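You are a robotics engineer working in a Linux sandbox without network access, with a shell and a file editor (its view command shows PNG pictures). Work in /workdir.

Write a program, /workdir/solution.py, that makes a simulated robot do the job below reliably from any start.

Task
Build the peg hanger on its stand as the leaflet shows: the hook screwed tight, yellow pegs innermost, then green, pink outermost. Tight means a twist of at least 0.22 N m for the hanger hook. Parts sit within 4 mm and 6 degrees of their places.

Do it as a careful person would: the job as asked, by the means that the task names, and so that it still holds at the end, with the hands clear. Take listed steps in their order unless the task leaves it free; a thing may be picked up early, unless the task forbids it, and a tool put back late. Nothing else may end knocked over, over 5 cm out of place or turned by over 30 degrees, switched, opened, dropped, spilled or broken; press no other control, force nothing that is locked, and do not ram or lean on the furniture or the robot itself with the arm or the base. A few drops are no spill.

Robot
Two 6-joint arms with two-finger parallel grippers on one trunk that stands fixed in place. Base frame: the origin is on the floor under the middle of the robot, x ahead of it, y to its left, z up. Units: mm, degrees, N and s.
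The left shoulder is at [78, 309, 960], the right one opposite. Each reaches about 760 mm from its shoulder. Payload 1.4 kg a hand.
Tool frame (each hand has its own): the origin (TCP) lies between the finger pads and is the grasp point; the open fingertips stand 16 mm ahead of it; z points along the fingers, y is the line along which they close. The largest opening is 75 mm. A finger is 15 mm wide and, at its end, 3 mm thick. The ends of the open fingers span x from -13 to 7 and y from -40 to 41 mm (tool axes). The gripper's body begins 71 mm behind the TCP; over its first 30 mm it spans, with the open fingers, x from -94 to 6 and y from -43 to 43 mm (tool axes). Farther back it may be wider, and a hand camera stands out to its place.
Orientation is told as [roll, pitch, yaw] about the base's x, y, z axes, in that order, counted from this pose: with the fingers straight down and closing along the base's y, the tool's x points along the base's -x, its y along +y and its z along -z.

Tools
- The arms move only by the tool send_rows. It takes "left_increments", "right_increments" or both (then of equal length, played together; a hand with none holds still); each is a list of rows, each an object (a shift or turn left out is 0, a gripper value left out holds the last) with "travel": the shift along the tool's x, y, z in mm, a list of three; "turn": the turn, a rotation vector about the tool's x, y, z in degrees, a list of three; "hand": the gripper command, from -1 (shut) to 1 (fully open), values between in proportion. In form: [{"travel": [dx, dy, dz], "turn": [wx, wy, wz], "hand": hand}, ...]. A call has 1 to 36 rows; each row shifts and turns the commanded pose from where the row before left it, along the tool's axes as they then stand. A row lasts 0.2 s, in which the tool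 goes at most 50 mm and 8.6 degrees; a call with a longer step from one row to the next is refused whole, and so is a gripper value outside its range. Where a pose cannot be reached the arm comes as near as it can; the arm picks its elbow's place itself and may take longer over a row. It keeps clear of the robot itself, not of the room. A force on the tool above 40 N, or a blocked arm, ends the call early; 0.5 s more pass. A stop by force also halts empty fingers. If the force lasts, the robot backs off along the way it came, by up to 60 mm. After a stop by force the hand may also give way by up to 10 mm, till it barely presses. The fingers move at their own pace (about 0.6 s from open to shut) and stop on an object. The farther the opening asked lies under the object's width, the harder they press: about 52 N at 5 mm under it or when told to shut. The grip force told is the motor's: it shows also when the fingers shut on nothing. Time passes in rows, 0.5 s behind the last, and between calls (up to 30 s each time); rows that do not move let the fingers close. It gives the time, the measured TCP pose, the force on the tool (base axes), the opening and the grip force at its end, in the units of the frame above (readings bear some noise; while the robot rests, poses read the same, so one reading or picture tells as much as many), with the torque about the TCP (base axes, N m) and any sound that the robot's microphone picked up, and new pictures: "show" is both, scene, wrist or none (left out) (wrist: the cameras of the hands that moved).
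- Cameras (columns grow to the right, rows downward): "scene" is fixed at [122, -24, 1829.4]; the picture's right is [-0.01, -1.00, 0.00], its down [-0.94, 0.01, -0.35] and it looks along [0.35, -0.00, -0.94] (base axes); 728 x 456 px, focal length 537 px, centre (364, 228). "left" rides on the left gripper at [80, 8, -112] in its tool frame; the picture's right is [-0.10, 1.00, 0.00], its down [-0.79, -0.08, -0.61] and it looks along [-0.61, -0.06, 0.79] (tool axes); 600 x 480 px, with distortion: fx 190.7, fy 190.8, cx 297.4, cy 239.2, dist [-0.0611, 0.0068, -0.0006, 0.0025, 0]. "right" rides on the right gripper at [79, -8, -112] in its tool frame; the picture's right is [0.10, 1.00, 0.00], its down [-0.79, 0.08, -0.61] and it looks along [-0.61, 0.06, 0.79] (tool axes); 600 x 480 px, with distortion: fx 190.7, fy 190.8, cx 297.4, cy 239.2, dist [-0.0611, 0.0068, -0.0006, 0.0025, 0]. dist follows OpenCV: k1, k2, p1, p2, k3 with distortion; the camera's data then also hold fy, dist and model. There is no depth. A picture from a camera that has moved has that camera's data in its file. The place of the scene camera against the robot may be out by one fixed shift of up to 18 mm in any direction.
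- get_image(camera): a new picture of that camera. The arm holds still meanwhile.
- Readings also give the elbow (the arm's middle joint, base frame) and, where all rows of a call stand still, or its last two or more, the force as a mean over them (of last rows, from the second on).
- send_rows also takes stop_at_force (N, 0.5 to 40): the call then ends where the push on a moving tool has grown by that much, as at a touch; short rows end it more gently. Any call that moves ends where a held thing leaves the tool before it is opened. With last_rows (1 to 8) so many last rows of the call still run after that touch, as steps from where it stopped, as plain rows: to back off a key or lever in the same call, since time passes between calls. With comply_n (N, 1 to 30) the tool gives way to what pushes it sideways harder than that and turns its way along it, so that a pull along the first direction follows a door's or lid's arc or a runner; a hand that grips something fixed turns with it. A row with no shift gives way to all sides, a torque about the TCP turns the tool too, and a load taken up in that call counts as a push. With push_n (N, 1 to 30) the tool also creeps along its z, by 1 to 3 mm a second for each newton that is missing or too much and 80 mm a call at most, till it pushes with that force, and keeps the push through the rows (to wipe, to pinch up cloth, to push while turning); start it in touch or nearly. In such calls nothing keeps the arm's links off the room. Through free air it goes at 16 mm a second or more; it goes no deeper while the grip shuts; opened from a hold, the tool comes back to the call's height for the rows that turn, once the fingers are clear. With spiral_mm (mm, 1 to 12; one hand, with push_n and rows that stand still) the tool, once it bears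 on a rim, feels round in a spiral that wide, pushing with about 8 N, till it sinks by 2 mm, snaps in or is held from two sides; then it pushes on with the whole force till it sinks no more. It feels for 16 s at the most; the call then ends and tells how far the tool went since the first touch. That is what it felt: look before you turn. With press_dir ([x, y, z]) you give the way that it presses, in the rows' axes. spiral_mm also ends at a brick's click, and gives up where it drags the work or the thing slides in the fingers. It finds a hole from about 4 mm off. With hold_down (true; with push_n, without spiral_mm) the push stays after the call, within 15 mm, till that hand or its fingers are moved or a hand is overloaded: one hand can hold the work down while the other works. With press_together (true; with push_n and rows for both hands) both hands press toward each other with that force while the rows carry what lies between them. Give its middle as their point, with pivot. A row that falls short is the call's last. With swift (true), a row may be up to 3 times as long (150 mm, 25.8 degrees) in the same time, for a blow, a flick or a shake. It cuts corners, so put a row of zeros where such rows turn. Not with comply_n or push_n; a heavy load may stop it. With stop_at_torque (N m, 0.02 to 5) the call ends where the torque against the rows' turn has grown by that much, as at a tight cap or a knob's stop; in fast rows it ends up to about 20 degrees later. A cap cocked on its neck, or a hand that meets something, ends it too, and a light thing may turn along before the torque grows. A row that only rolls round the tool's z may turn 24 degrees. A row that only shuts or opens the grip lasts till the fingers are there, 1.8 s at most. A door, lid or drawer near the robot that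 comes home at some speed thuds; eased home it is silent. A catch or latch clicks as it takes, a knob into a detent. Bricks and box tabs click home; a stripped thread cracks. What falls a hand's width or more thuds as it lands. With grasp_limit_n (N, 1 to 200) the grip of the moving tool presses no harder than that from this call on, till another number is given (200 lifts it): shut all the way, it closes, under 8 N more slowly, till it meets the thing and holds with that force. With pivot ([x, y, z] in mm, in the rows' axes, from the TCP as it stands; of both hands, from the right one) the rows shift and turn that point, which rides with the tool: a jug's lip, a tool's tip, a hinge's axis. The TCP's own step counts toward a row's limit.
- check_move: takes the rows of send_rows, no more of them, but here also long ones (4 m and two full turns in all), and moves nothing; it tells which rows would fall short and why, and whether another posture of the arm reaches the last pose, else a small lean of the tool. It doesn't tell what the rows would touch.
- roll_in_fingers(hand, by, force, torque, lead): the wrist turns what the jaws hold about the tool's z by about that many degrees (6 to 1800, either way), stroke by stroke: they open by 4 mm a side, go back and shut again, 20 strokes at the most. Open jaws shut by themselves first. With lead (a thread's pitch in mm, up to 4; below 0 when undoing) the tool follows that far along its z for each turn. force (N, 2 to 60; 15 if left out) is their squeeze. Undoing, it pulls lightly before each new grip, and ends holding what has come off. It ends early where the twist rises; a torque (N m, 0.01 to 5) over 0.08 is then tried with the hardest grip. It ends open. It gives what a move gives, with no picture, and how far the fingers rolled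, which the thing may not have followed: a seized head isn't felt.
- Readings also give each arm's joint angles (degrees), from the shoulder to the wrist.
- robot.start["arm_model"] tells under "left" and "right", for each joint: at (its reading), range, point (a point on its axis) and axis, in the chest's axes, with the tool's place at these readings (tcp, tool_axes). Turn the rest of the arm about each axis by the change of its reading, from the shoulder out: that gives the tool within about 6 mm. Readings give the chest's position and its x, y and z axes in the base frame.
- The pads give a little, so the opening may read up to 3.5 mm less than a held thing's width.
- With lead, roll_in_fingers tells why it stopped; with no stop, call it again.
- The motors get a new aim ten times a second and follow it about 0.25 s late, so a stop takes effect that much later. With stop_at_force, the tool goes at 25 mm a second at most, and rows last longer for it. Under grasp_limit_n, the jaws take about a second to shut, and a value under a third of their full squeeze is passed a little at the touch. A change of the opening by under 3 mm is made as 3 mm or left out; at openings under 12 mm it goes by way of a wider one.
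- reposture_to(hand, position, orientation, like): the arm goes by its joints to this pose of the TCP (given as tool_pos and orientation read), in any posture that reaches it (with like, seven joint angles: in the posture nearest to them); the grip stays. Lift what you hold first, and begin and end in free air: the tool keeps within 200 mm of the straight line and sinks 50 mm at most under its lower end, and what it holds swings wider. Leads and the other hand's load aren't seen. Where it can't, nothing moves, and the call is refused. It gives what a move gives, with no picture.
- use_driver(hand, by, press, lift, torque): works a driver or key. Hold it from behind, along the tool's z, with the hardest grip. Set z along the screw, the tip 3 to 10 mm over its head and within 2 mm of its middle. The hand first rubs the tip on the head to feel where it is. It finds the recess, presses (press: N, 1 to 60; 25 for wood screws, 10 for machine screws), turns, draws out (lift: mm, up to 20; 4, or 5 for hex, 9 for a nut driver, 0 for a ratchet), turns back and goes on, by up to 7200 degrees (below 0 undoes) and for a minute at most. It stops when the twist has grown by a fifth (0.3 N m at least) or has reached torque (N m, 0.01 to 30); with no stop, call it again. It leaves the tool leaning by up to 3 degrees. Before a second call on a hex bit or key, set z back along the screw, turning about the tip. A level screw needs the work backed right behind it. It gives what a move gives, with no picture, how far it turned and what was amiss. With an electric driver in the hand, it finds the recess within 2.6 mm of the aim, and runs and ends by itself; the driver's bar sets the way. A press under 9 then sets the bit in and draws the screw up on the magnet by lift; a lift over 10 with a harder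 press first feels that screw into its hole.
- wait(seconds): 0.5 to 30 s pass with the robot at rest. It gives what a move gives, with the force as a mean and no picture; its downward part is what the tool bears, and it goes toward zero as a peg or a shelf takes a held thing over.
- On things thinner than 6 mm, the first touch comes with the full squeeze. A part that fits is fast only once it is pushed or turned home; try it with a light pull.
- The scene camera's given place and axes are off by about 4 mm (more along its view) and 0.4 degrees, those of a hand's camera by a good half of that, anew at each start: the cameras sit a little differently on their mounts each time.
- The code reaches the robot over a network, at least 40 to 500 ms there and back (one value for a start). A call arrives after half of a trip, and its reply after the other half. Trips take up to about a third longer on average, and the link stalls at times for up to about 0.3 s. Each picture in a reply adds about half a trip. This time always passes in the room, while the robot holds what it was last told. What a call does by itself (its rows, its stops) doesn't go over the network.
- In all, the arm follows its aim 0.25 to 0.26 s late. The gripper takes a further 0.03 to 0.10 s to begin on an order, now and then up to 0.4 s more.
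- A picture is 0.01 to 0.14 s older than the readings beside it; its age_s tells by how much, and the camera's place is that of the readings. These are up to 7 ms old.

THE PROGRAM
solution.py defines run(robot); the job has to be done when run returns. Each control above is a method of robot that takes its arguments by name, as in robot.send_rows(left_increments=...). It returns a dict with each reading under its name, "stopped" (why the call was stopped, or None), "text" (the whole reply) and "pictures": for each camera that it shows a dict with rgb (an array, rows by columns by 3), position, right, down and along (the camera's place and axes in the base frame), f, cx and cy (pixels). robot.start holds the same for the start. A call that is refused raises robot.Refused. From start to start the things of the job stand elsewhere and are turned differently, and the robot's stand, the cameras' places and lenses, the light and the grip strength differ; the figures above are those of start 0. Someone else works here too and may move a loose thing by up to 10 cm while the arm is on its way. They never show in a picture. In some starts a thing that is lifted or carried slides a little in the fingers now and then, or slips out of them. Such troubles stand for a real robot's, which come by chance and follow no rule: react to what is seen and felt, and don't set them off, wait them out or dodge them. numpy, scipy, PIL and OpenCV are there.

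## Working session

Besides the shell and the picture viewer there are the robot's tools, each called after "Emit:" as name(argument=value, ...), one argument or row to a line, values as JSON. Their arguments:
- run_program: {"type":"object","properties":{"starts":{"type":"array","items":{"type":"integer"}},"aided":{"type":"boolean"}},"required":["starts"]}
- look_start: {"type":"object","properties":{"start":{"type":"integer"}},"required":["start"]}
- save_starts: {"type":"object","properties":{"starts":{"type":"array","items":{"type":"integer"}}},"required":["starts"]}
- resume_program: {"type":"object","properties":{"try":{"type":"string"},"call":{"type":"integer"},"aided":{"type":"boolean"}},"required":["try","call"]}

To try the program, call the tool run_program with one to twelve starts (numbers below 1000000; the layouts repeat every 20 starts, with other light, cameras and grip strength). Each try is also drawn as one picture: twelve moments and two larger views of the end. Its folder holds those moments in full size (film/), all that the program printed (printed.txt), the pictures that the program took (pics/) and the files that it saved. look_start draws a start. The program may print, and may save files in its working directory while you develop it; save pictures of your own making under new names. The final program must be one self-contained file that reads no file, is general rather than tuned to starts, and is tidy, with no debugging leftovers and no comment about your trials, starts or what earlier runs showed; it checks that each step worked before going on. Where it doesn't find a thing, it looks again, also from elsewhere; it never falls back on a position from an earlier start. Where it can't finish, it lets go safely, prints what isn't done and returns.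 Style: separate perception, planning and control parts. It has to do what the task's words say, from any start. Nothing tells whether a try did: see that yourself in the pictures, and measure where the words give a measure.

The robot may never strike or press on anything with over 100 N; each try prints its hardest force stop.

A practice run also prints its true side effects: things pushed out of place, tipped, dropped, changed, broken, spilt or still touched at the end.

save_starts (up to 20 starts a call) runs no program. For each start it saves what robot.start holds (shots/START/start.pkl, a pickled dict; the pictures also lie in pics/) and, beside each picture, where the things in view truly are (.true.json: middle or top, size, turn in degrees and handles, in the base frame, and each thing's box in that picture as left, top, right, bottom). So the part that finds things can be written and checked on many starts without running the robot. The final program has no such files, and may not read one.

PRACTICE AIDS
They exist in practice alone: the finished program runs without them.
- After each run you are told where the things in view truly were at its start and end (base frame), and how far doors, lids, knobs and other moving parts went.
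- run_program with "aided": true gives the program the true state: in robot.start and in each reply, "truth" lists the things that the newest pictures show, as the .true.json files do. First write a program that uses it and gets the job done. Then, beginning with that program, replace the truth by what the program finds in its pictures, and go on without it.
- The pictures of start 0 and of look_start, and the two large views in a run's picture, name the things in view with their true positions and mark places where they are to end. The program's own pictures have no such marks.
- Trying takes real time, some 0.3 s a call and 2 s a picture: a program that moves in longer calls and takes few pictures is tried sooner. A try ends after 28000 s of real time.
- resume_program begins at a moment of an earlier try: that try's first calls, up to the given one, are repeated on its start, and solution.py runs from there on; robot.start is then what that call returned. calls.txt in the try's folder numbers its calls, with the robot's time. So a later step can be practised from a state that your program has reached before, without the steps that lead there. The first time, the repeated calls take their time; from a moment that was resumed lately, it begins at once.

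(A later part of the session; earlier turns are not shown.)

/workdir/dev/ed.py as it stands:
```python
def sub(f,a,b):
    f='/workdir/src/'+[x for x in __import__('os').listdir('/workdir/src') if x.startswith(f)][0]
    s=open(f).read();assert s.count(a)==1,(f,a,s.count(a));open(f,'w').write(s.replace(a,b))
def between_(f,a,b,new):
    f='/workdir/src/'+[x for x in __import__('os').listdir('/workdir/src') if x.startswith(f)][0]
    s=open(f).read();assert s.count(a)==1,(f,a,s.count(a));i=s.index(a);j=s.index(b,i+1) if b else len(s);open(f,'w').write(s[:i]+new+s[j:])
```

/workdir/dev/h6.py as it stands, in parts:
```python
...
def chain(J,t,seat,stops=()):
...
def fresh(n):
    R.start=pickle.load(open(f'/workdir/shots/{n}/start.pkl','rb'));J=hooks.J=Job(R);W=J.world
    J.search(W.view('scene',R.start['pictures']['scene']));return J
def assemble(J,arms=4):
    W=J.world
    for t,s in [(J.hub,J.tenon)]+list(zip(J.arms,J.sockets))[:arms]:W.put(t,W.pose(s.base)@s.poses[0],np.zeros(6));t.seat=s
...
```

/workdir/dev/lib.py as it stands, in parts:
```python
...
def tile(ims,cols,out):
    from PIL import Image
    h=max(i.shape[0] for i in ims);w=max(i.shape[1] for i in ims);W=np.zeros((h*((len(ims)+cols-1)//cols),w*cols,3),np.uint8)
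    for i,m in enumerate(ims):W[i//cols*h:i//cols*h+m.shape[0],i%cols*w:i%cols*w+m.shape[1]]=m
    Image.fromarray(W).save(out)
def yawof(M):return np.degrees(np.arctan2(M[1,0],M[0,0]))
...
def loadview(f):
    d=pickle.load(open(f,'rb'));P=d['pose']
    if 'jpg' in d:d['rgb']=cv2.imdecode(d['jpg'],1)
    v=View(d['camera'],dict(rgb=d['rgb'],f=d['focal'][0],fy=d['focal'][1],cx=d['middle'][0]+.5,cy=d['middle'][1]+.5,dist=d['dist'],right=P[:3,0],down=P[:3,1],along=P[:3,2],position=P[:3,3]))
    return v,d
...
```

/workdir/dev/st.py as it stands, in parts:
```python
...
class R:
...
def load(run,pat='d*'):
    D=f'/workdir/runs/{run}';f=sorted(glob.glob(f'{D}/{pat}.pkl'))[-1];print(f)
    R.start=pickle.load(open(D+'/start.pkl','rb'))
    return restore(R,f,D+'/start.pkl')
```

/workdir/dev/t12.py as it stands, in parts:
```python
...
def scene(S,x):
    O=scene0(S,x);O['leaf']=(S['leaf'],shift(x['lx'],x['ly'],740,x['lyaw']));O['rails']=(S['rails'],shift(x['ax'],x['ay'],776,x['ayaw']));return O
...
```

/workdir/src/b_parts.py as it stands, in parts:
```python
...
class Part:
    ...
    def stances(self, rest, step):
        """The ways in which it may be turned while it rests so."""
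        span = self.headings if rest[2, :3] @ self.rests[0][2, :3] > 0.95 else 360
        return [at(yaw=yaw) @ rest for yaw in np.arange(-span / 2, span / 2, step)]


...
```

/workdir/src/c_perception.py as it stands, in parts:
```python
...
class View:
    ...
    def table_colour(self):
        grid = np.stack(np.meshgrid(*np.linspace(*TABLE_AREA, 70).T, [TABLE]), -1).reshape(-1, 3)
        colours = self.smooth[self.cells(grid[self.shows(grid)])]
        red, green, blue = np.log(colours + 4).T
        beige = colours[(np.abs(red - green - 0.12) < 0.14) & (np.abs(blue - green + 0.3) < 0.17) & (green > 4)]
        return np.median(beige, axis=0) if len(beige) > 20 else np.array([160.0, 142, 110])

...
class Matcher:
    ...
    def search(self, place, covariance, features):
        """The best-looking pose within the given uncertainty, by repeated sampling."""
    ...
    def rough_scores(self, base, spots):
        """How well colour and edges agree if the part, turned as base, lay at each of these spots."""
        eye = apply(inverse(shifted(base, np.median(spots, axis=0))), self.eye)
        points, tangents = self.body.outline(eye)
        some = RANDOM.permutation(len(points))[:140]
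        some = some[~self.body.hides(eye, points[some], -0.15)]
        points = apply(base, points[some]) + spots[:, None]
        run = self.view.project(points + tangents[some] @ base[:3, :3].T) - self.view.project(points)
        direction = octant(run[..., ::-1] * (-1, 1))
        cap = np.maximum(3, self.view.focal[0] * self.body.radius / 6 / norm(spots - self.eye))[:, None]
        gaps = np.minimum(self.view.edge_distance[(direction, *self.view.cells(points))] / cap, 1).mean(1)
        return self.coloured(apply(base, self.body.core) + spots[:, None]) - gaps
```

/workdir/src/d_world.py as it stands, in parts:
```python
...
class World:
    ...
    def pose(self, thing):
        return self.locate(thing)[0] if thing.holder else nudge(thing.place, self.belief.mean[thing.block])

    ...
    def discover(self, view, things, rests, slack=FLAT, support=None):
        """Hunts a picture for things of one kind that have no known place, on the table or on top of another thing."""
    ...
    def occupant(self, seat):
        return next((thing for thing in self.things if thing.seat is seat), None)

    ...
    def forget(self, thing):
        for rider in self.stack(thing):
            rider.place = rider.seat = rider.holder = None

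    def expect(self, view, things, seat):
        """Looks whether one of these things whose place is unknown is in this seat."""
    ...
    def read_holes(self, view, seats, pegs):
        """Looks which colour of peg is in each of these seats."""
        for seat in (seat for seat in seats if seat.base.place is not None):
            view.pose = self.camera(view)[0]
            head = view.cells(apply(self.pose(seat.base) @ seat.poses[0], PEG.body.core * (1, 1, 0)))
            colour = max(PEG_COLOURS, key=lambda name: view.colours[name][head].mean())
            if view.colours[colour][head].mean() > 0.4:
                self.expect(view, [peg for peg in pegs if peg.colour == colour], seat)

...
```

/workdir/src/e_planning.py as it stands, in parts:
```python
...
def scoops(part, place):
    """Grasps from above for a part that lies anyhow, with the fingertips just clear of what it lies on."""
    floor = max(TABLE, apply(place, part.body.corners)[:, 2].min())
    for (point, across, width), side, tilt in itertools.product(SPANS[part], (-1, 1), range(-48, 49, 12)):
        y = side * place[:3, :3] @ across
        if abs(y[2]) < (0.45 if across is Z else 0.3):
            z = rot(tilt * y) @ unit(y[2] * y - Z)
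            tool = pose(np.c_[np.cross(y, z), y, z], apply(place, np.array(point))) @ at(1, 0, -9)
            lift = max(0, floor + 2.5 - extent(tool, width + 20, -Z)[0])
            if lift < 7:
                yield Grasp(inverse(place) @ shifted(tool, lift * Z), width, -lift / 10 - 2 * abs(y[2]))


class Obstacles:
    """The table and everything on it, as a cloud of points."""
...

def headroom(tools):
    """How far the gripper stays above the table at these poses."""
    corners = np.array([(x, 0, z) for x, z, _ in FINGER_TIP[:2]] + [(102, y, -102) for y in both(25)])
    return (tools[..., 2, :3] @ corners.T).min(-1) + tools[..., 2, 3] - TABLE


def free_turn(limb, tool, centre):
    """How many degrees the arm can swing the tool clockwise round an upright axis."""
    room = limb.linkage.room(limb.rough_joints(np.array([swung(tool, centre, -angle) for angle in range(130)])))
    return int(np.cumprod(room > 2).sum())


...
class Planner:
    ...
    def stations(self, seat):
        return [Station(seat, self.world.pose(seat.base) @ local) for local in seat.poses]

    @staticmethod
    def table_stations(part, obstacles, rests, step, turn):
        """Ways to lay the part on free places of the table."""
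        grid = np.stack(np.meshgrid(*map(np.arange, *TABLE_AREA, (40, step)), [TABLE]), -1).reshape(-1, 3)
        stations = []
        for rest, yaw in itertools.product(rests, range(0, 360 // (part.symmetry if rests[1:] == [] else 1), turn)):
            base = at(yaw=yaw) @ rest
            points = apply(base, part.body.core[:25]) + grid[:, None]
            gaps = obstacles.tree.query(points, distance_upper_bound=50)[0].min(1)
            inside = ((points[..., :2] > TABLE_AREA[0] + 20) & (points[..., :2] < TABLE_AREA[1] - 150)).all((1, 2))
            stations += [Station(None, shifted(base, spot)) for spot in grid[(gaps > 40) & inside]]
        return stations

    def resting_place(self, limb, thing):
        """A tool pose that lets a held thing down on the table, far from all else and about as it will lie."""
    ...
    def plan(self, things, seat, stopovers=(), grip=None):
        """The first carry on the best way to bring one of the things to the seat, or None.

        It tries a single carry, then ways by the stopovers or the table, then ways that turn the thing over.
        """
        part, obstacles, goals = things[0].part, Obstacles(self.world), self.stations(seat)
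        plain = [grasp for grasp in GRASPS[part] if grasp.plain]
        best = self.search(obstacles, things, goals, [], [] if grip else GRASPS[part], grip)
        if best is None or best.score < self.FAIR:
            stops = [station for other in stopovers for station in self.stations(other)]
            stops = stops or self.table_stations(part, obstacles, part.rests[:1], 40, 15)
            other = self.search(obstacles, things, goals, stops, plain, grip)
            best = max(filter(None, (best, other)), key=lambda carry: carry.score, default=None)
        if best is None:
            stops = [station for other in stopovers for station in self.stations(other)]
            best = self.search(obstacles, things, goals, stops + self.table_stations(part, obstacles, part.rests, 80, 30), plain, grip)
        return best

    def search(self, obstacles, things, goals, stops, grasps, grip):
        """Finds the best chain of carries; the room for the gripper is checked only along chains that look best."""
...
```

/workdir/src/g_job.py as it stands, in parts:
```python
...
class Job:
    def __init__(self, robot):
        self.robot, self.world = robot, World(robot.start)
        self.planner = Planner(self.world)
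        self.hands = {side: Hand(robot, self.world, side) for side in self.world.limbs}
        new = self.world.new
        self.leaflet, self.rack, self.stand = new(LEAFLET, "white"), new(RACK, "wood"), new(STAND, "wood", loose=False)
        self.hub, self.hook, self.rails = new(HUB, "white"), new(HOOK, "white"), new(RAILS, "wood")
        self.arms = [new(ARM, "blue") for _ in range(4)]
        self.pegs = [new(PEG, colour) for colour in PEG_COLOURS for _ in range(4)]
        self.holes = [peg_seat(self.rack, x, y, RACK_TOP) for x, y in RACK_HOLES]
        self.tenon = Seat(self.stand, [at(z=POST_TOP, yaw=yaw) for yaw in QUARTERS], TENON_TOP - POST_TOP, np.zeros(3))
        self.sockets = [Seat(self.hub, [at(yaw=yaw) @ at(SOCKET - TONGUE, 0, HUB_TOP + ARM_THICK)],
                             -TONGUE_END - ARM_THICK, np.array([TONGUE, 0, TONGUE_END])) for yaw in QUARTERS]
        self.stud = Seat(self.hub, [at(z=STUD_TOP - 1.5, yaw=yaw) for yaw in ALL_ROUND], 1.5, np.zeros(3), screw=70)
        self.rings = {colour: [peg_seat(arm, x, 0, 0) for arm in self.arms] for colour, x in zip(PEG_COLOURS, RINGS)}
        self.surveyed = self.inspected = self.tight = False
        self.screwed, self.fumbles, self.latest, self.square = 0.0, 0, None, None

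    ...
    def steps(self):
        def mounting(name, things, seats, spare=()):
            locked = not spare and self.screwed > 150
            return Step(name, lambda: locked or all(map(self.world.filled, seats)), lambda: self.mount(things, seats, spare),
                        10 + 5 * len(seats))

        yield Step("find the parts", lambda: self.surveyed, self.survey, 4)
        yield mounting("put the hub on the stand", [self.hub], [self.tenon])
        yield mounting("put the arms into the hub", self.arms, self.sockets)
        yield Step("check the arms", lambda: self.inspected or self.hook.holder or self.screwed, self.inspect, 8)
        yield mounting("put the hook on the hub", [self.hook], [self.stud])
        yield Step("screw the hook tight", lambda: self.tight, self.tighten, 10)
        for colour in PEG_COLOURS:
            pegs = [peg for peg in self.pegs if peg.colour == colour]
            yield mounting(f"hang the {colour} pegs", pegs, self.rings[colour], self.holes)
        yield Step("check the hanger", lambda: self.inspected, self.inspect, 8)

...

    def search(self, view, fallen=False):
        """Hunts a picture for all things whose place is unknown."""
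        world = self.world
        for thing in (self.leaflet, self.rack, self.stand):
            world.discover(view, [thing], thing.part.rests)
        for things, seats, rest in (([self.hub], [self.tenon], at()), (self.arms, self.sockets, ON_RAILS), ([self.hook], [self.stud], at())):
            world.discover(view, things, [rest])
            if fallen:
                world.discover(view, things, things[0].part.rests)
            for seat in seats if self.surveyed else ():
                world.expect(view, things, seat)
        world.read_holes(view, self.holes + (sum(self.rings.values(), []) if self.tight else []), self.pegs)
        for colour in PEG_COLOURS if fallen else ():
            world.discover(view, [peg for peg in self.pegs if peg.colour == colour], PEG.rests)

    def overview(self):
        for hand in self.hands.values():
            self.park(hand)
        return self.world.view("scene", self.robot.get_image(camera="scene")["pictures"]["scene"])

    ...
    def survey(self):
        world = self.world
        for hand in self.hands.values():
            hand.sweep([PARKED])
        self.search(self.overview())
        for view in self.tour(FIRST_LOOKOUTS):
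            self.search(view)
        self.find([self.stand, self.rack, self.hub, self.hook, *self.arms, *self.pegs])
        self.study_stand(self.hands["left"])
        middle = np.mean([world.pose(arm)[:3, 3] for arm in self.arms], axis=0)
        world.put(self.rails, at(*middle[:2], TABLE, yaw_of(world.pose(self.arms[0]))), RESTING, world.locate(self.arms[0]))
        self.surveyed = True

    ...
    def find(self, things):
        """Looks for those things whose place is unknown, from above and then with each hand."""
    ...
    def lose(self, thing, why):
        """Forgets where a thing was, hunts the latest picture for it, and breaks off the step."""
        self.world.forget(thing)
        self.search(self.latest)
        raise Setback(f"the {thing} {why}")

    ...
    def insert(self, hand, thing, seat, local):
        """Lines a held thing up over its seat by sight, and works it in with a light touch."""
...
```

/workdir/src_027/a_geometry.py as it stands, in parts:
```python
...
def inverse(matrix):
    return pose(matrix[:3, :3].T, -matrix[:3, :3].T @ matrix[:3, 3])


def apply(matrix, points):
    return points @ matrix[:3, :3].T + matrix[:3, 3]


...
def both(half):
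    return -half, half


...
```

```bash
cd /workdir && cat dev/ed.py dev/h6.py dev/st.py dev/hooks.py dev/full.py dev/lib.py && cat src/a_geometry.py | sed -n 1,140p
```

```text
def sub(f,a,b):
    f='/workdir/src/'+[x for x in __import__('os').listdir('/workdir/src') if x.startswith(f)][0]
    s=open(f).read();assert s.count(a)==1,(f,a,s.count(a));open(f,'w').write(s.replace(a,b))
def between_(f,a,b,new):
    f='/workdir/src/'+[x for x in __import__('os').listdir('/workdir/src') if x.startswith(f)][0]
    s=open(f).read();assert s.count(a)==1,(f,a,s.count(a));i=s.index(a);j=s.index(b,i+1) if b else len(s);open(f,'w').write(s[:i]+new+s[j:])
"""hook and hub found in each layout's scene picture, and the plan for the hook"""
import sys;sys.path.insert(0,'/workdir/dev')
from st import *
import json
def chain(J,t,seat,stops=()):
    W=J.world;out=[]
    for leg in range(6):
        t0=time.time();c=J.planner.plan([t],seat,stops)
        if c is None:out.append(f'NONE {time.time()-t0:.0f}s');break
        a=W.pose(t)@c.grasp.tool;b=c.goal.pose@c.grasp.tool
        out.append(f'{c.limb.side[0]} {c.score:.1f} w{c.grasp.width:.0f} {np.degrees(np.arccos(-a[2,2])):.0f}>{np.degrees(np.arccos(-b[2,2])):.0f}'+('' if c.goal.seat is seat else f'@{c.goal.pose[0,3]:.0f},{c.goal.pose[1,3]:.0f},L{lean(c.goal.pose):.0f}')+f' {time.time()-t0:.0f}s')
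        W.put(t,c.goal.pose,np.zeros(6));t.seat=c.goal.seat
        if c.goal.seat is seat:break
    return ' | '.join(out)
def fresh(n):
    R.start=pickle.load(open(f'/workdir/shots/{n}/start.pkl','rb'));J=hooks.J=Job(R);W=J.world
    J.search(W.view('scene',R.start['pictures']['scene']));return J
def assemble(J,arms=4):
    W=J.world
    for t,s in [(J.hub,J.tenon)]+list(zip(J.arms,J.sockets))[:arms]:W.put(t,W.pose(s.base)@s.poses[0],np.zeros(6));t.seat=s
if __name__=='__main__':
  for n in range(20):
    J=fresh(n);W=J.world
    if J.hook.place is None:print(n,'no hook');continue
    W.put(J.stand,at(535,0,740,45),np.zeros(6));assemble(J);P=W.pose(J.hook)
    print(n,P[:2,3].round(),round(yawof(P)),round(norm(P[:2,3]-(78,309))),chain(J,J.hook,J.stud))
"""usage: st.py run [dump glob]  -> J restored"""
import sys,os,glob;sys.path.insert(0,'/workdir/dev')
os.chdir('/tmp')
import hooks
from hooks import *
class R:
    Refused=Exception
def load(run,pat='d*'):
    D=f'/workdir/runs/{run}';f=sorted(glob.glob(f'{D}/{pat}.pkl'))[-1];print(f)
    R.start=pickle.load(open(D+'/start.pkl','rb'))
    return restore(R,f,D+'/start.pkl')
"""development logging"""
import lib,time,pickle,traceback
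from lib import *
T0=time.time();F=open('log.txt','w');J=None;N=[0];buf=[];CALLS=[0,0.]
def log(*a):
    if buf:print('   see',' | '.join(buf),file=F);buf.clear()
    if a:print(f'[{CALLS[1]:.0f}]',*[f'{x:.2f}' if isinstance(x,(float,np.floating)) else x for x in a],file=F,flush=True)
def trace(view,thing,fit,place,expected):
    if fit:d=between(place,fit.pose);s=d+fit.pull;buf.append(f'{thing.part.name} {fit.quality:.2f}/{fit.seen:.1f}/{fit.evidence:.0f} {norm(d[:3]):.1f} X{s@np.linalg.solve(expected+fit.covariance,s):.0f}')
    else:buf.append(thing.part.name+' -')
def show(view,things):
    W=J.world
    if not hasattr(view,'n'):
        log();N[0]+=1;view.n=N[0];view.shown=set();view.png=cv2.imencode('.png',view.image.astype(np.uint8))[1];buf.insert(0,f'#{N[0]}')
    view.shown|=set(things);view.pose=W.camera(view)[0]
    pickle.dump(dict(camera=view.camera,jpg=view.png,pose=view.pose,told=view.told,focal=view.focal,middle=view.middle,dist=view.distortion,things=[(t.part.name,t.colour,W.pose(t),bool(t.holder),t in view.shown) for t in W.known()],tools={k:(l.tool()[0],l.opening) for k,l in W.limbs.items()}),open(f'v{view.n:03d}.pkl','wb'))
_measure,_search=World.measure,Job.search
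def measure(self,view,thing,*a):
    if not hasattr(view,'n'):show(view,[])
    r=_measure(self,view,thing,*a);show(view,[thing]);return r
def search(self,view,*a,**k):
    if not hasattr(view,'n'):show(view,[])
    before=set(self.world.known());_search(self,view,*a,**k);show(view,self.world.known())
    for t in set(self.world.known())-before:
        if self.surveyed:P=self.world.pose(t);log('FOUND',t,P[:3,3],P[2,:3],yawof(P),'seat' if t.seat else '')
World.measure,Job.search=measure,search
KNOWN=("time","left_","right_","chest","left joints allow","right joints allow")
def note(hand,reply):
    CALLS[1]=reply['time']
    extra=[l for l in reply['text'].splitlines() if not l.startswith(KNOWN)]
    if extra and not all(l.startswith(('Done','Moved','done')) for l in extra):
        if extra!=note.last:log('TEXT',hand.side,extra,*([reply[hand.side+k] for k in('_ft_force','_torque','_tool_pos')]+[hand.tool()[:3,3]] if reply['stopped'] else []))
        note.last=extra
note.last=None
def seats():return [J.tenon,J.stud]+J.holes+J.sockets+sum(J.rings.values(),[])
def dump(name):
    W=J.world;S=seats();name=f'd{J.robot.calls:04d}_{name}'
    pickle.dump(dict(flags={k:getattr(J,k) for k in('surveyed','inspected','tight','screwed','square')},mean=W.belief.mean,cov=W.belief.covariance,things=[(t.place,t.holder and t.holder.side,t.seat and S.index(t.seat),t.home) for t in W.things],hands={k:(h.aim,h.target,h.misses,h.limb.joints,h.limb.opening,h.refuge) for k,h in J.hands.items()}),open(name+'.pkl','wb'));log('DUMP',name,'call',J.robot.calls,'real',round(time.time()-T0),'cpu',round(time.process_time()))
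lib.LOG=log;lib.TRACE=trace;lib.NOTE=note;lib.DUMP=dump
class Counted:
    def __init__(s,robot,start):s.robot,s.start,s.calls,s.Refused=robot,start,0,robot.Refused
    def __getattr__(s,k):
        s.calls+=1;return getattr(s.robot,k)
def job(robot):
    global J
    pickle.dump(dict(robot.start),open('start.pkl','wb'))
    J=Job(Counted(robot,robot.start));return J
def restore(robot,path,start):
    global J
    J=Job(Counted(robot,pickle.load(open(start,'rb'))));W=J.world;d=pickle.load(open(path,'rb'));S=seats()
    W.belief.mean,W.belief.covariance=d['mean'],d['cov']
    for t,(p,h,s,*o) in zip(W.things,d['things']):t.place,t.holder,t.seat,t.home=p,h and W.limbs[h],None if s is None else S[s],(o or [True])[0]
    J.__dict__.update(d.get('flags',{}))
    for k,h in J.hands.items():h.aim,h.target,h.misses,h.limb.joints,h.limb.opening,h.refuge=d['hands'][k];h.reply=robot.start
    return J
import sys;sys.path.insert(0,'/workdir/dev')
import hooks
from hooks import *
def run(robot):
    J=job(robot)
    try:J.build()
    except Exception:log(traceback.format_exc());print(traceback.format_exc())
    log('END')
"""loads the source pieces into one namespace"""
import glob,sys,pickle,time
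for _f in sorted(glob.glob('/workdir/src/[a-z]_*.py')):
    exec(compile(open(_f).read(),_f,'exec'),globals())
np.set_printoptions(suppress=True,linewidth=200,precision=2)
def overlay(view,items,sc=2,crop=None,screens=()):
    im=cv2.resize(view.image.astype(np.uint8),None,fx=sc,fy=sc,interpolation=cv2.INTER_CUBIC)
    for it in items:
        part,M=it[:2];col=it[2] if len(it)>2 else (255,0,0)
        pts=Matcher(view,part,'blue',[s for s in screens if not(s[0] is part.body and np.allclose(s[1],M,atol=12))]).features(M).points
        for p in view.project(apply(M,pts)):cv2.circle(im,tuple(np.round(((p+.5)*sc-.5)*16).astype(int)),11,col,-1,cv2.LINE_AA,4)
    if view.camera!='scene':im=im[::-1,::-1]
    if crop:im=im[crop[1]*sc:crop[3]*sc,crop[0]*sc:crop[2]*sc]
    return np.ascontiguousarray(im)
def tile(ims,cols,out):
    from PIL import Image
    h=max(i.shape[0] for i in ims);w=max(i.shape[1] for i in ims);W=np.zeros((h*((len(ims)+cols-1)//cols),w*cols,3),np.uint8)
    for i,m in enumerate(ims):W[i//cols*h:i//cols*h+m.shape[0],i%cols*w:i%cols*w+m.shape[1]]=m
    Image.fromarray(W).save(out)
def yawof(M):return np.degrees(np.arctan2(M[1,0],M[0,0]))
PARTS={p.name:p for p in(STAND,HUB,ARM,HOOK,PEG,RACK,RAILS,LEAFLET)}
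def loadview(f):
    d=pickle.load(open(f,'rb'));P=d['pose']
    if 'jpg' in d:d['rgb']=cv2.imdecode(d['jpg'],1)
    v=View(d['camera'],dict(rgb=d['rgb'],f=d['focal'][0],fy=d['focal'][1],cx=d['middle'][0]+.5,cy=d['middle'][1]+.5,dist=d['dist'],right=P[:3,0],down=P[:3,1],along=P[:3,2],position=P[:3,3]))
    return v,d
def screens_of(d,skip):
    s=[(PARTS[n].body,M,-.15) for i,(n,c,M,h,u) in enumerate(d['things']) if i!=skip]
    for k,(t,o) in d['tools'].items():s+=[(b,m,1.5 if k==d['camera'] else 6) for b,m in hand_at(t,o)[:3 if k==d['camera'] else 4]]
    return s
def matcher_of(v,d,i):
    name,col=d['things'][i][:2]
    return Matcher(v,PARTS[name],col,screens_of(d,i),[(PARTS[n].body,M,2) for k,(n,c,M,h,u) in enumerate(d['things']) if k!=i and c==col])
"""Builds the peg hanger on its stand: hub, four arms, hook, then the pegs by colour.

Lengths are in mm and angles in degrees.  A pose is a 4 x 4 matrix.  A twist is a shift
and a rotation vector, both along the outer frame's axes and about the body's own origin.
"""
import collections
import functools
import itertools
from dataclasses import dataclass, field

import cv2
import numpy as np
from scipy.spatial import ConvexHull, cKDTree
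from scipy.spatial.transform import Rotation

# ======================================================================================
# Geometry
# ======================================================================================

X, Y, Z = np.eye(3)
RAD = np.pi / 180


def rot(vector):
    return Rotation.from_rotvec(np.asarray(vector, float) * RAD).as_matrix()


def pose(rotation=np.eye(3), position=(0, 0, 0)):
    matrix = np.eye(4)
    matrix[:3, :3], matrix[:3, 3] = rotation, position
    return matrix


def at(x=0.0, y=0.0, z=0.0, yaw=0.0):
    return pose(rot(yaw * Z), (x, y, z))


def inverse(matrix):
    return pose(matrix[:3, :3].T, -matrix[:3, :3].T @ matrix[:3, 3])


def apply(matrix, points):
    return points @ matrix[:3, :3].T + matrix[:3, 3]


def nudge(matrix, twist):
    return pose(rot(twist[3:]) @ matrix[:3, :3], matrix[:3, 3] + twist[:3])


def shifted(matrix, shift):
    return pose(matrix[:3, :3], matrix[:3, 3] + shift)


def between(start, end):
    """The twist that takes start to end."""
    turn = Rotation.from_matrix(end[:3, :3] @ start[:3, :3].T).as_rotvec() / RAD
    return np.r_[end[:3, 3] - start[:3, 3], turn]


def carried(offset):
    """Maps a body's twist to the twist of a point fixed to it at this offset."""
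    matrix = np.eye(6)
    matrix[:3, 3:] = np.cross(np.eye(3), offset).T * RAD
    return matrix


def turned(matrix):
    """Maps a twist along a frame's own axes to the outer axes."""
    return np.kron(np.eye(2), matrix[:3, :3])


def norm(vectors):
    return np.linalg.norm(vectors, axis=-1)


def unit(vectors):
    return vectors / np.maximum(norm(vectors), 1e-9)[..., None]


def facing(direction, position=(0, 0, 0)):
    """A pose whose z axis is the given direction."""
    z = unit(np.asarray(direction, float))
    x = unit(np.cross(Y if abs(z[1]) < 0.9 else X, z))
    return pose(np.c_[x, np.cross(z, x), z], position)


def nearest_rotation(matrix):
    u, _, vt = np.linalg.svd(matrix)
    return u @ vt


def yaw_of(matrix):
    return np.arctan2(matrix[1, 0] - matrix[0, 1], matrix[0, 0] + matrix[1, 1]) / RAD


def swung(matrix, centre, angle):
    """The pose turned about an upright axis."""
    return at(*centre, angle) @ at(*-centre) @ matrix


def lean(matrix):
    """Degrees between a pose's z axis and the vertical."""
    return np.arccos(np.clip(matrix[2, 2], -1, 1)) / RAD


def dashes(start, end, step):
    """Points and tangents spread along a line."""
    count = max(1, int(norm(end - start) / step))
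    points = start + np.outer(np.arange(1, count + 1) / (count + 1), end - start)
    return points, np.tile(unit(end - start), (count, 1))


class Solid:
    """A convex solid: what lies behind all its planes, less its holes."""

    def __init__(self, corners, holes=()):
        self.corners, self.holes = np.asarray(corners, float), holes
        hull = ConvexHull(self.corners)
        self.planes = np.unique(hull.equations.round(5), axis=0)
        self.sharp, self.soft = [], []
        for facet, corner in itertools.product(range(len(hull.simplices)), range(3)):
            other = hull.neighbors[facet, corner]
            sides = hull.equations[[facet, other]]
            flatness = sides[0, :3] @ sides[1, :3]
            if other > facet and flatness < 0.9999:
                ends = self.corners[np.delete(hull.simplices[facet], corner)]
                (self.sharp if flatness < 0.9 else self.soft).append((ends, sides))

    def distance(self, points):
        return (points @ self.planes[:, :3].T + self.planes[:, 3]).max(-1)

    def span(self, eye, rays, grow):
        """Where along each ray it enters and leaves the solid."""
        slope = rays @ self.planes[:, :3].T
        slope[np.abs(slope) < 1e-9] = 1e-9
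        reach = (grow - self.planes[:, :3] @ eye - self.planes[:, 3]) / slope
        return np.where(slope < 0, reach, -1e9).max(1), np.where(slope > 0, reach, 1e9).min(1)

    def hides(self, eye, rays, grow):
        enter, leave = self.span(eye, rays, grow)
```

```bash
cd /workdir/dev && cat > /tmp/e1.py <<'EOF'
import sys;sys.path.insert(0,'/workdir/dev')
from ed import *
sub('e_','lift = max(0, floor + 2.5 - extent(tool, width + 20, -Z)[0])','lift = max(0, floor + 2.5 - TABLE - headroom(tool, width + 20))')
between_('e_','def headroom(tools):','def free_turn','''def headroom(tools, opening=0.0):
    """How far the gripper stays above the table at these poses."""
    corners = [(x, y, z) for x, z, thick in FINGER_TIP[:2] for y in both(opening / 2 + thick)] + [(102, y, -102) for y in both(25)]
    return (tools[..., 2, :3] @ np.transpose(corners)).min(-1) + tools[..., 2, 3] - TABLE


''')
between_('e_','        for rest, yaw in itertools.product(rests, range(0, 360 // (part.symmetry','            points = apply(base','''        for base in (base for rest in rests for base in part.stances(rest, turn)):
''')
sub('e_','''        return stations

    def resting_place''','''        return [stations[index] for index in RANDOM.permutation(len(stations))[:most]]

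    def resting_place''')
sub('e_','def table_stations(part, obstacles, rests, step, turn):','def table_stations(part, obstacles, rests, step, turn, most=None):')
between_('e_','''        if best is None:
            stops = [station for other in stopovers''','        return best','''        if best is None:
            stops = [station for other in stopovers for station in self.stations(other)]
            stops += self.table_stations(part, obstacles, part.rests, 80, 30, 1500)
            lying = part.rests + [self.world.pose(thing) for thing in things if not (thing.seat or thing.holder)]
            best = self.search(obstacles, things, goals, stops, plain + [grasp for place in lying for grasp in scoops(part, place)], grip)
''')
EOF
python3 /tmp/e1.py && cat > h7.py <<'EOF'
"""plans for fallen parts"""
import sys;sys.path.insert(0,'/workdir/dev')
from h6 import *
kind=sys.argv[1];N=int(sys.argv[2]);rng=np.random.default_rng(int(sys.argv[3]) if len(sys.argv)>3 else 0)
for k in range(N):
  J=fresh(k%20);W=J.world
  W.put(J.stand,at(535,0,740,45),np.zeros(6))
  for p,h in zip(J.pegs,J.holes):
      if p.place is None and J.rack.place is not None and not W.occupant(h):W.put(p,W.pose(J.rack)@h.poses[0],np.zeros(6));p.seat=h
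  if kind!='hub':assemble(J,4 if kind!='arm' else 2)
  t,seat,stops={'hub':(J.hub,J.tenon,()),'arm':(J.arms[3],J.sockets[2],()),'hook':(J.hook,J.stud,()),'peg':(J.pegs[0],J.rings['yellow'][k%4],[h for h in J.holes if not W.occupant(h) or W.occupant(h) is J.pegs[0]])}[kind]
  W.forget(t);O=Obstacles(W)
  i=k%len(t.part.rests);rest=t.part.rests[i]
  while True:
      P=at(rng.uniform(400,700),rng.uniform(-250,250),TABLE,rng.uniform(0,360))@rest
      if O.tree.query(apply(P,t.part.body.core))[0].min()>12:break
  W.put(t,P,np.zeros(6))
  print(kind,'rest',i,rest[2,:3].round(2),P[:2,3].round(),round(yawof(P@inverse(rest))),chain(J,t,seat,stops),flush=True)
EOF
(timeout 550 python3 h7.py peg 12 > /tmp/peg.txt 2>&1 &  timeout 550 python3 h7.py hook 10 > /tmp/hook.txt 2>&1; wait); cat /tmp/peg.txt /tmp/hook.txt
```

```text
peg rest 0 [-1.    0.    0.09] [ 591. -115.] 15 r -8.1 w11 24>24@360,240,L85 3s | l -2.1 w22 35>50 0s
peg rest 1 [-0.76 -0.64  0.06] [405. 157.] -31 l -3.7 w22 10>85 0s
peg rest 2 [-0.   -1.    0.08] [582. 115.] -164 l -7.4 w8 24>24@360,400,L85 4s | l -2.1 w22 35>50 0s
peg rest 3 [ 0.76 -0.64  0.06] [681. 158.] 1 l -9.9 w22 49>49@600,320,L86 2s | l -3.5 w22 28>60 0s
peg rest 0 [-1.    0.    0.09] [453. 182.] -165 r -5.3 w22 45>40@443,-377,L0 0s | r -2.6 w22 50>50 0s
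peg rest 1 [-0.76 -0.64  0.06] [490. -39.] 10 NONE 3s
peg rest 2 [-0.   -1.    0.08] [437.  85.] -127 l -9.0 w8 48>48@360,-160,L85 4s | r -2.1 w22 35>50 0s
peg rest 3 [ 0.76 -0.64  0.06] [694.  93.] -126 NONE 1s
peg rest 0 [-1.    0.    0.09] [607. -56.] 49 NONE 2s
peg rest 1 [-0.76 -0.64  0.06] [546. 195.] -24 l -5.6 w22 10>85 0s
peg rest 2 [-0.   -1.    0.08] [578. -81.] 141 NONE 4s
peg rest 3 [ 0.76 -0.64  0.06] [ 667. -136.] -136 NONE 1s
hook rest 0 [0. 0. 1.] [ 591. -115.] 15 r -1.4 w8 50>50 0s
hook rest 1 [ 0.05 -0.95 -0.3 ] [405. 157.] -31 l -4.7 w44 33>75 1s
hook rest 2 [ 0.05  0.95 -0.3 ] [582. 115.] -164 l -5.1 w44 33>75 1s
hook rest 3 [-1.    0.   -0.08] [681. 158.] 1 NONE 2s
hook rest 4 [ 1.    0.   -0.08] [453. 182.] -165 l -4.3 w52 0>0@360,160,L94 2s | l -1.4 w8 34>60 0s
hook rest 0 [0. 0. 1.] [437.  85.] -127 l -2.8 w44 60>60 0s
hook rest 1 [ 0.05 -0.95 -0.3 ] [546. 195.] -24 l -8.0 w44 4>4@360,320,L108 3s | l -5.0 w44 28>80 1s
hook rest 2 [ 0.05  0.95 -0.3 ] [425. 166.] -77 l -8.7 w52 17>17@440,400,L108 7s | l -5.0 w44 28>80 1s
hook rest 3 [-1.    0.   -0.08] [472. 188.] 21 l -4.3 w52 12>12@360,160,L94 2s | l -1.4 w8 34>60 0s
hook rest 4 [ 1.    0.   -0.08] [ 639. -135.] 19 NONE 2s
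```

```bash
cd /workdir && grep -l "left the tool" runs/*/log.txt; for f in $(grep -l "left the tool" runs/*/log.txt); do echo == $f; grep -B14 -A6 -m1 "left the tool" $f | cut -c1-230; done; du -sh runs; df -h /workdir | tail -1
```

```text
runs/025_start41/log.txt
== runs/025_start41/log.txt
[91]   miss left [ 0.72  0.21  4.41 -0.23 -0.31  0.02] [-0.48  0.02 -1.9 ] [ 5.73 64.46 48.85 23.57 93.36  7.57]
   see #11 | hub 0.82/1.0 8.5 X19 | hook 0.79/1.0 2.9 X5
[91] pick [ 15.71  -0.14 -51.54  -0.15   0.17  -0.14] [-4.06 -0.81 -3.26 -0.07  0.27 -0.11]
[96]   miss left [ 1.85  0.31  3.09 -0.24 -0.23 -0.06] [-0.36  0.06 -1.05] [ 5.54 75.6  39.05 22.4  93.15  7.4 ]
[99]   miss left [ 0.75 -0.59  5.29 -0.02 -0.22  0.25] [ 0.14  0.14 -0.21] [ 5.54 75.6  39.05 22.4  93.15  7.4 ]
[102]   miss left [ 1.25 -0.19  3.19 -0.16 -0.43  0.11] [ 0.31 -0.01  1.08] [ 5.54 75.6  39.05 22.4  93.15  7.4 ]
   see #12 | hub 0.77/1.0 3.0 X4 | hook 0.78/1.0 1.1 X1
[102] pick [ 0.67  0.27  2.23 -0.14 -0.09  0.03] [-4.92 -0.68 -2.87 -0.09  0.45 -0.15]
[105]   miss left [-1.29  0.32 -0.27 -0.11 -0.12  0.23] [ 0.58 -0.05  1.75] [ 5.5  75.43 39.28 22.54 93.06  7.37]
   see #13 | hub 0.76/1.0 1.4 X3 | hook 0.79/1.0 0.9 X2
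[105] pick [-1.03 -0.2  -0.35  0.01 -0.02  0.31] [-5.24 -0.59 -2.73 -0.01  0.5   0.  ]
[107] shut 51.70 52
   see #14 | hub 0.90/0.8 0.6 X0
[110] grip [ 2.28  0.26  0.2   0.03  0.35 -0.01]
[112] TEXT left ['stopped in row 5 (left hand): the held thing left the tool; the commanded pose is now the measured one']
[112] SETBACK stopped in row 5 (left hand): the held thing left the tool; the commanded pose is now the measured one
[112] DUMP d0042_put_the_hub_on_the_stand_3 call 42 real 59 cpu 10
[112] FIND ['white hub']
[121]   miss left [-0.21 -0.86  1.5   0.08 -0.06  0.  ] [0.   0.01 0.02] [-55.   5.  95.  80.  90.   0.]
   see #15 | hub 0.01/1.0 0.6 X1 | hub 0.03/1.0 1.4 X2
[121] SETBACK no way to bring the white hub to its place
5.9G	runs
/dev/vda        252G  7.4G   74G  10% /
```

```bash
cd /workdir/dev && cat > /tmp/e2.py <<'EOF'
import sys;sys.path.insert(0,'/workdir/dev')
from ed import *
between_('g_','    def search(self, view, fallen=False):','    def overview','''    def search(self, view, fallen=False):
        """Hunts a picture for all things whose place is unknown: where they belong or, if asked, lying anyhow."""
        world = self.world
        for thing in (self.leaflet, self.rack, self.stand):
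            world.discover(view, [thing], thing.part.rests)
        for things, seats, rest in (([self.hub], [self.tenon], at()), (self.arms, self.sockets, ON_RAILS), ([self.hook], [self.stud], at())):
            world.discover(view, things, [rest])
            for seat in seats if self.surveyed else ():
                world.expect(view, things, seat)
        world.read_holes(view, self.holes + (sum(self.rings.values(), []) if self.tight else []), sum(self.pegs.values(), []))
        for things in ([self.hub], self.arms, [self.hook], *self.pegs.values()) if fallen else ():
            for support in [None] + [self.rack] * (self.rack.place is not None):
                world.discover(view, things, things[0].part.rests, PROPPED, support)

''')
sub('g_','self.pegs = [new(PEG, colour) for colour in PEG_COLOURS for _ in range(4)]','self.pegs = {colour: [new(PEG, colour) for _ in range(4)] for colour in PEG_COLOURS}')
sub('g_','''        for colour in PEG_COLOURS:
            pegs = [peg for peg in self.pegs if peg.colour == colour]
            yield''','''        for colour, pegs in self.pegs.items():
            yield''')
sub('g_','self.find([self.stand, self.rack, self.hub, self.hook, *self.arms, *self.pegs])','self.find([self.stand, self.rack, self.hub, self.hook, *self.arms, *itertools.chain(*self.pegs.values())])')
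sub('g_','sum(self.pegs.values(), []))','self.pegs)')
sub('d_','self.expect(view, [peg for peg in pegs if peg.colour == colour], seat)','self.expect(view, pegs[colour], seat)')
sub('d_','"""Looks which colour of peg is in each of these seats."""','"""Looks which of the pegs, listed by colour, is in each of these seats."""')
sub('g_','        self.search(self.latest)\n','        self.search(self.latest, fallen=True)\n')
EOF
python3 /tmp/e2.py && sed -i 's/zip(J.pegs,J.holes)/zip(sum(J.pegs.values(),[]),J.holes)/; s/J.pegs\[0\]/J.pegs["yellow"][0]/g' h7.py && cat > h8.py <<'EOF'
"""first scene picture of many runs: what is found, against the layout's truth"""
import sys;sys.path.insert(0,'/workdir/dev')
from st import *
import json
fs=sorted(glob.glob('/workdir/runs/02[567]_*/v001.pkl'))[int(sys.argv[1])::2]
for f in fs:
    D=os.path.dirname(f);n=int(D.split('start')[1])%20
    R.start=pickle.load(open(D+'/start.pkl','rb'));J=hooks.J=Job(R);W=J.world
    for l in W.limbs.values():l.joints=PARKED
    v,d=loadview(f);v.told=d['told'];t0=time.time();J.search(v)
    T=json.load(open(glob.glob(f'/workdir/shots/{n}/pics/*scene.true.json')[0]))
    if f==fs[0]:print(str(T)[:600])
    L=W.pose(J.leaflet) if J.leaflet.place is not None else None
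    print(os.path.basename(D),n,None if L is None else (L[:3,3].round(),round(yawof(L@inverse(LEAFLET.rests[0])))),'missing',[str(t) for t in W.things if t.place is None and t is not J.rails],f'{time.time()-t0:.1f}s',flush=True)
EOF
(python3 h8.py 0 > /tmp/a.txt 2>&1 & python3 h8.py 1 > /tmp/b.txt 2>&1; wait); cat /tmp/a.txt /tmp/b.txt | cut -c1-420
```

```text
{'time_s': 0.0, 'things': [{'name': 'hanger hub', 'centre': [551.0, 158.0, 765.0], 'size': [52.0, 52.0, 51.0], 'yaw': -94.0, 'tilt': 0, 'foot_top_z': [740.0, 791.0], 'box': [266, 209, 294, 238]}, {'name': 'hanger arm', 'centre': [414.0, 295.0, 761.0], 'size': [150.0, 30.0, 30.0], 'yaw': -74.0, 'tilt': 0, 'foot_top_z': [746.0, 776.0], 'box': [171, 268, 245, 298]}, {'name': 'hanger arm', 'centre': [462.0, 308.0, 761.0]
025_start40 0 None missing ['white leaflet', 'wood rack', 'wood stand', 'white hub', 'white hook', 'blue arm', 'blue arm', 'blue arm', 'blue arm', 'yellow peg', 'yellow peg', 'yellow peg', 'yellow peg', 'green peg', 'green peg', 'green peg', 'green peg', 'pink peg', 'pink peg', 'pink peg', 'pink peg'] 5.4s
025_start42 2 None missing ['white leaflet', 'wood rack', 'wood stand', 'white hub', 'white hook', 'blue arm', 'blue arm', 'blue arm', 'blue arm', 'yellow peg', 'yellow peg', 'yellow peg', 'yellow peg', 'green peg', 'green peg', 'green peg', 'green peg', 'pink peg', 'pink peg', 'pink peg', 'pink peg'] 5.7s
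025_start44 4 None missing ['white leaflet', 'wood rack', 'wood stand', 'white hub', 'white hook', 'blue arm', 'blue arm', 'blue arm', 'blue arm', 'yellow peg', 'yellow peg', 'yellow peg', 'yellow peg', 'green peg', 'green peg', 'green peg', 'green peg', 'pink peg', 'pink peg', 'pink peg', 'pink peg'] 5.6s
026_start46 6 (array([689., -86., 745.]), 3) missing [] 6.3s
026_start48 8 (array([647., -66., 750.]), 2) missing [] 6.8s
026_start50 10 (array([720., 109., 743.]), 13) missing [] 6.3s
026_start52 12 (array([717.,   9., 743.]), 10) missing [] 5.8s
027_start53 13 (array([758., -72., 744.]), 19) missing ['white hub'] 6.8s
027_start55 15 (array([728., -45., 743.]), 11) missing [] 7.0s
027_start58 18 (array([694., -66., 752.]), 19) missing ['white hub', 'blue arm', 'blue arm', 'blue arm', 'blue arm'] 4.8s
027_start61 1 (array([686., -81., 743.]), -1) missing [] 6.4s
027_start63 3 (array([ 608., -124.,  743.]), 4) missing [] 6.4s
027_start65 5 (array([ 640., -114.,  743.]), 17) missing [] 6.6s
{'time_s': 0.0, 'things': [{'name': 'hanger hub', 'centre': [725.0, 240.0, 765.0], 'size': [52.0, 52.0, 51.0], 'yaw': -89.0, 'tilt': 0, 'foot_top_z': [740.0, 791.0], 'box': [171, 155, 203, 187]}, {'name': 'hanger arm', 'centre': [396.0, 242.0, 761.0], 'size': [150.0, 30.0, 30.0], 'yaw': -86.0, 'tilt': 0, 'foot_top_z': [746.0, 776.0], 'box': [202, 283, 269, 324]}, {'name': 'hanger arm', 'centre': [446.0, 246.0, 761.0]
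025_start41 1 None missing ['white leaflet', 'wood rack', 'wood stand', 'white hub', 'white hook', 'blue arm', 'blue arm', 'blue arm', 'blue arm', 'yellow peg', 'yellow peg', 'yellow peg', 'yellow peg', 'green peg', 'green peg', 'green peg', 'green peg', 'pink peg', 'pink peg', 'pink peg', 'pink peg'] 5.5s
025_start43 3 None missing ['white leaflet', 'wood rack', 'wood stand', 'white hub', 'white hook', 'blue arm', 'blue arm', 'blue arm', 'blue arm', 'yellow peg', 'yellow peg', 'yellow peg', 'yellow peg', 'green peg', 'green peg', 'green peg', 'green peg', 'pink peg', 'pink peg', 'pink peg', 'pink peg'] 5.6s
025_start45 5 None missing ['white leaflet', 'wood rack', 'wood stand', 'white hub', 'white hook', 'blue arm', 'blue arm', 'blue arm', 'blue arm', 'yellow peg', 'yellow peg', 'yellow peg', 'yellow peg', 'green peg', 'green peg', 'green peg', 'green peg', 'pink peg', 'pink peg', 'pink peg', 'pink peg'] 5.7s
026_start47 7 (array([ 645., -170.,  743.]), 21) missing [] 6.5s
026_start49 9 (array([701., -97., 744.]), 16) missing [] 6.4s
026_start51 11 (array([734.,  66., 743.]), 2) missing [] 6.3s
026_start57 17 (array([670., -90., 748.]), -12) missing ['yellow peg', 'pink peg'] 7.8s
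027_start54 14 (array([ 759., -110.,  744.]), 20) missing ['blue arm'] 6.1s
027_start56 16 (array([712., -32., 749.]), -2) missing [] 6.6s
027_start59 19 (array([ 612., -116.,  747.]), 0) missing [] 6.7s
027_start62 2 (array([ 613., -114.,  769.]), -8) missing ['wood rack', 'wood stand', 'blue arm', 'blue arm', 'yellow peg', 'yellow peg', 'yellow peg', 'yellow peg', 'green peg', 'green peg', 'green peg', 'green peg', 'pink peg', 'pink peg', 'pink peg', 'pink peg'] 5.9s
027_start64 4 (array([ 669., -111.,  745.]), 13) missing [] 6.3s
027_start77 17 (array([683., -98., 744.]), -13) missing [] 6.1s
```

```bash
cd /workdir/dev && cat > /tmp/t.py <<'EOF'
import sys;sys.path.insert(0,'/workdir/dev')
from st import *
ims=[]
for r in ('025_start40','027_start62','027_start58'):
    v,d=loadview(f'/workdir/runs/{r}/v001.pkl');print(v.table_colour())
    ims.append(v.image.astype(np.uint8))
    m=np.zeros_like(ims[-1])
    for k,c in dict(blue=(0,0,255),pink=(255,0,255),green=(0,255,0),yellow=(255,255,0),wood=(160,80,0),white=(255,255,255)).items():m[v.colours[k]]=c
    ims.append(m)
tile(ims,2,'/workdir/v/a.png')
EOF
python3 /tmp/t.py
```

```text
[190.15 171.34 134.96]
[169.95 155.74 124.87]
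[175.84 157.22 116.2 ]
```

View /workdir/v/a.png

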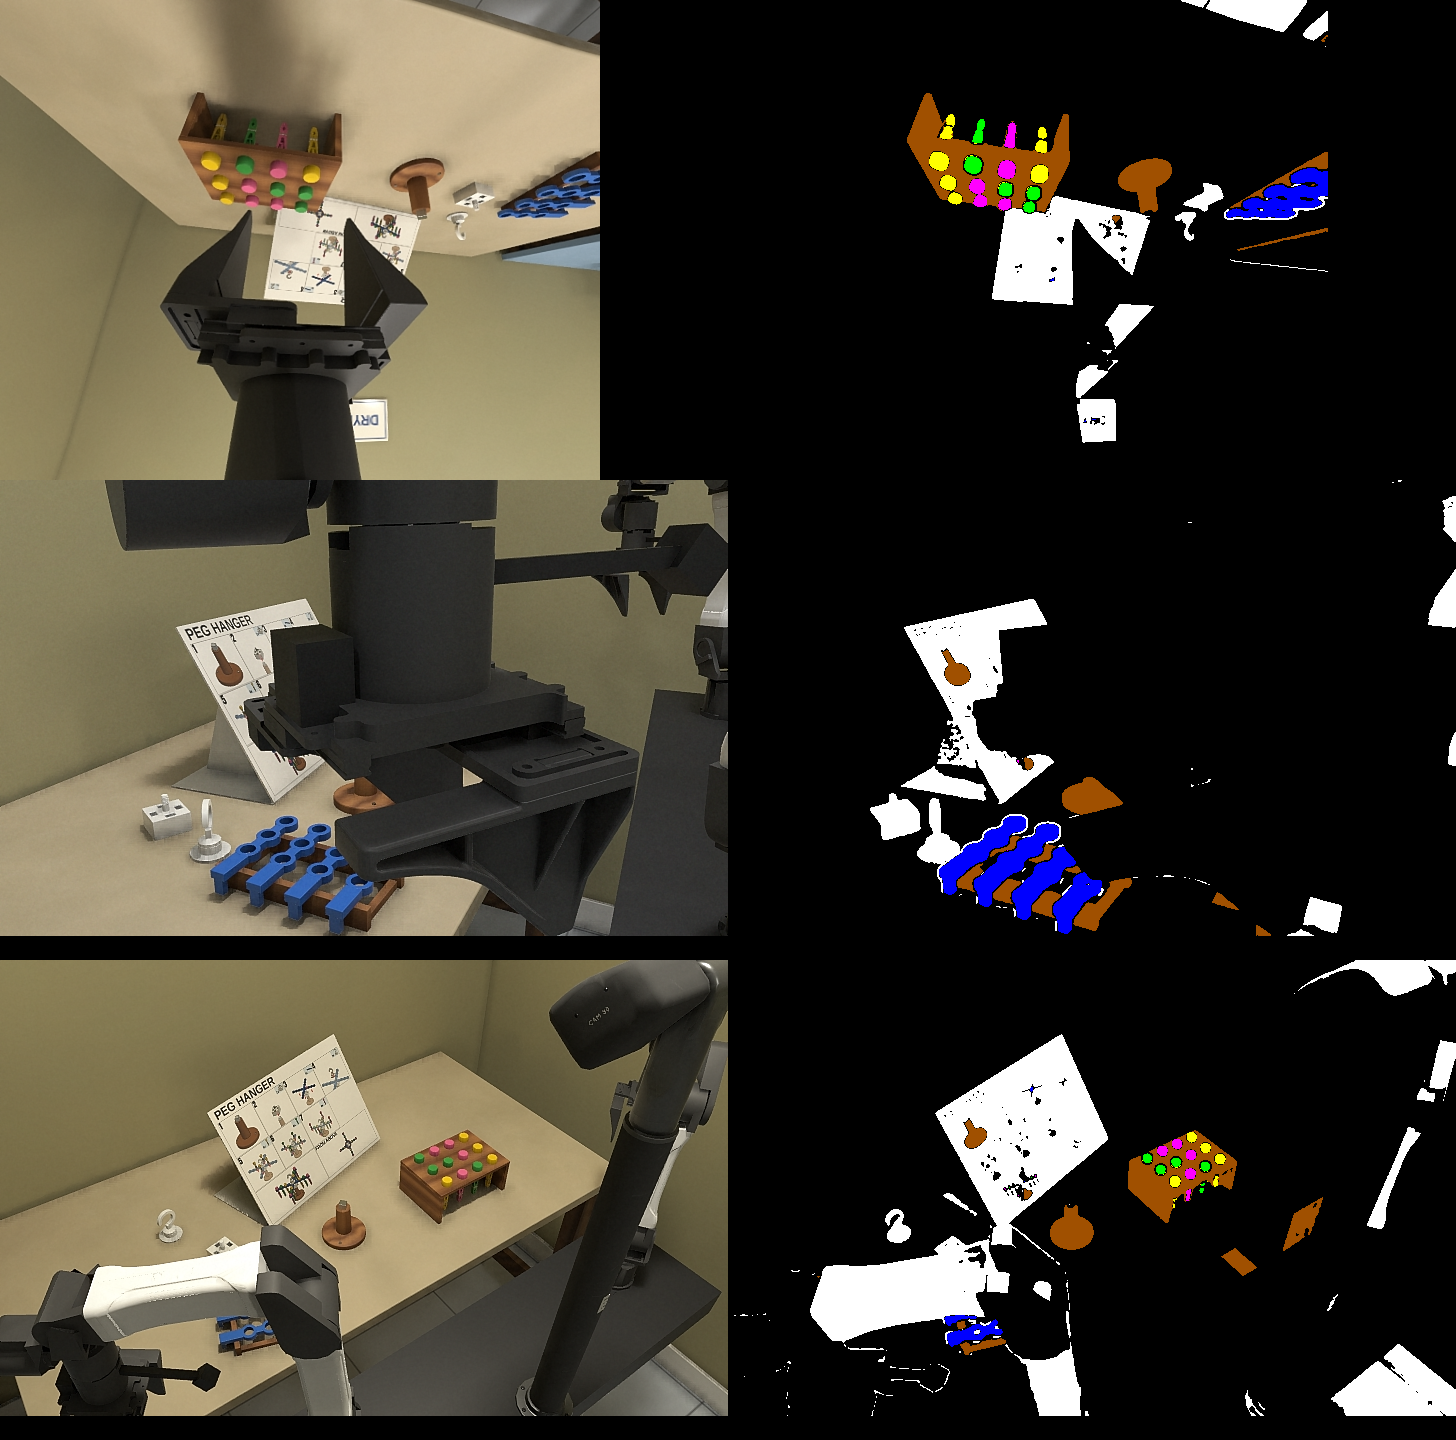

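```bash
cd /workdir && for d in runs/02[67]_*; do echo -n "$(basename $d): "; awk '/DUMP.*put_the_hub/{exit} {print}' $d/log.txt | grep -o "leaflet [0-9.]*/[0-9.]*/[0-9]* [0-9.]*" | cut -c9- | tr '\n' '|'; echo; done; echo; for k in hub hook arm rack; do echo -n "$k: "; for d in runs/02[67]_*; do awk '/DUMP.*put_the_hub/{exit} {print}' $d/log.txt | grep -o "$k [0-9.]*/[0-9.]*/[0-9]*" ; done | awk -F'[ /]' '$3>0.45{n++; if($2<0.55){b++; s=s" "$2"/"$3"/"$4}} END{print n,b,s}'; done
```

```text
026_start46: 0.98/0.6/150 2.1|
026_start47: 0.96/0.6/161 3.6|0.98/0.6/153 3.3|
026_start48: 0.95/0.5/128 5.1|0.97/0.5/129 2.0|
026_start49: 0.97/0.6/141 4.3|
026_start50: 
026_start51: 
026_start52: 
026_start57: 0.99/0.7/172 3.9|
027_start53: 
027_start54: 
027_start55: 
027_start56: 
027_start58: 0.96/0.5/132 10.1|
027_start59: 0.97/0.6/116 3.0|0.97/0.6/152 1.5|0.95/0.5/151 2.8|0.99/0.6/172 1.7|
027_start61: 0.93/0.7/148 3.2|
027_start62: 0.98/0.5/134 17.1|
027_start63: 0.97/0.6/150 3.0|0.95/0.6/155 3.0|0.93/0.6/157 2.9|
027_start64: 0.98/0.6/150 1.9|
027_start65: 0.96/0.4/120 3.8|
027_start77: 0.99/0.7/171 3.9|

hub: 39  
hook: 36  
arm: 259  
rack: 59  
```

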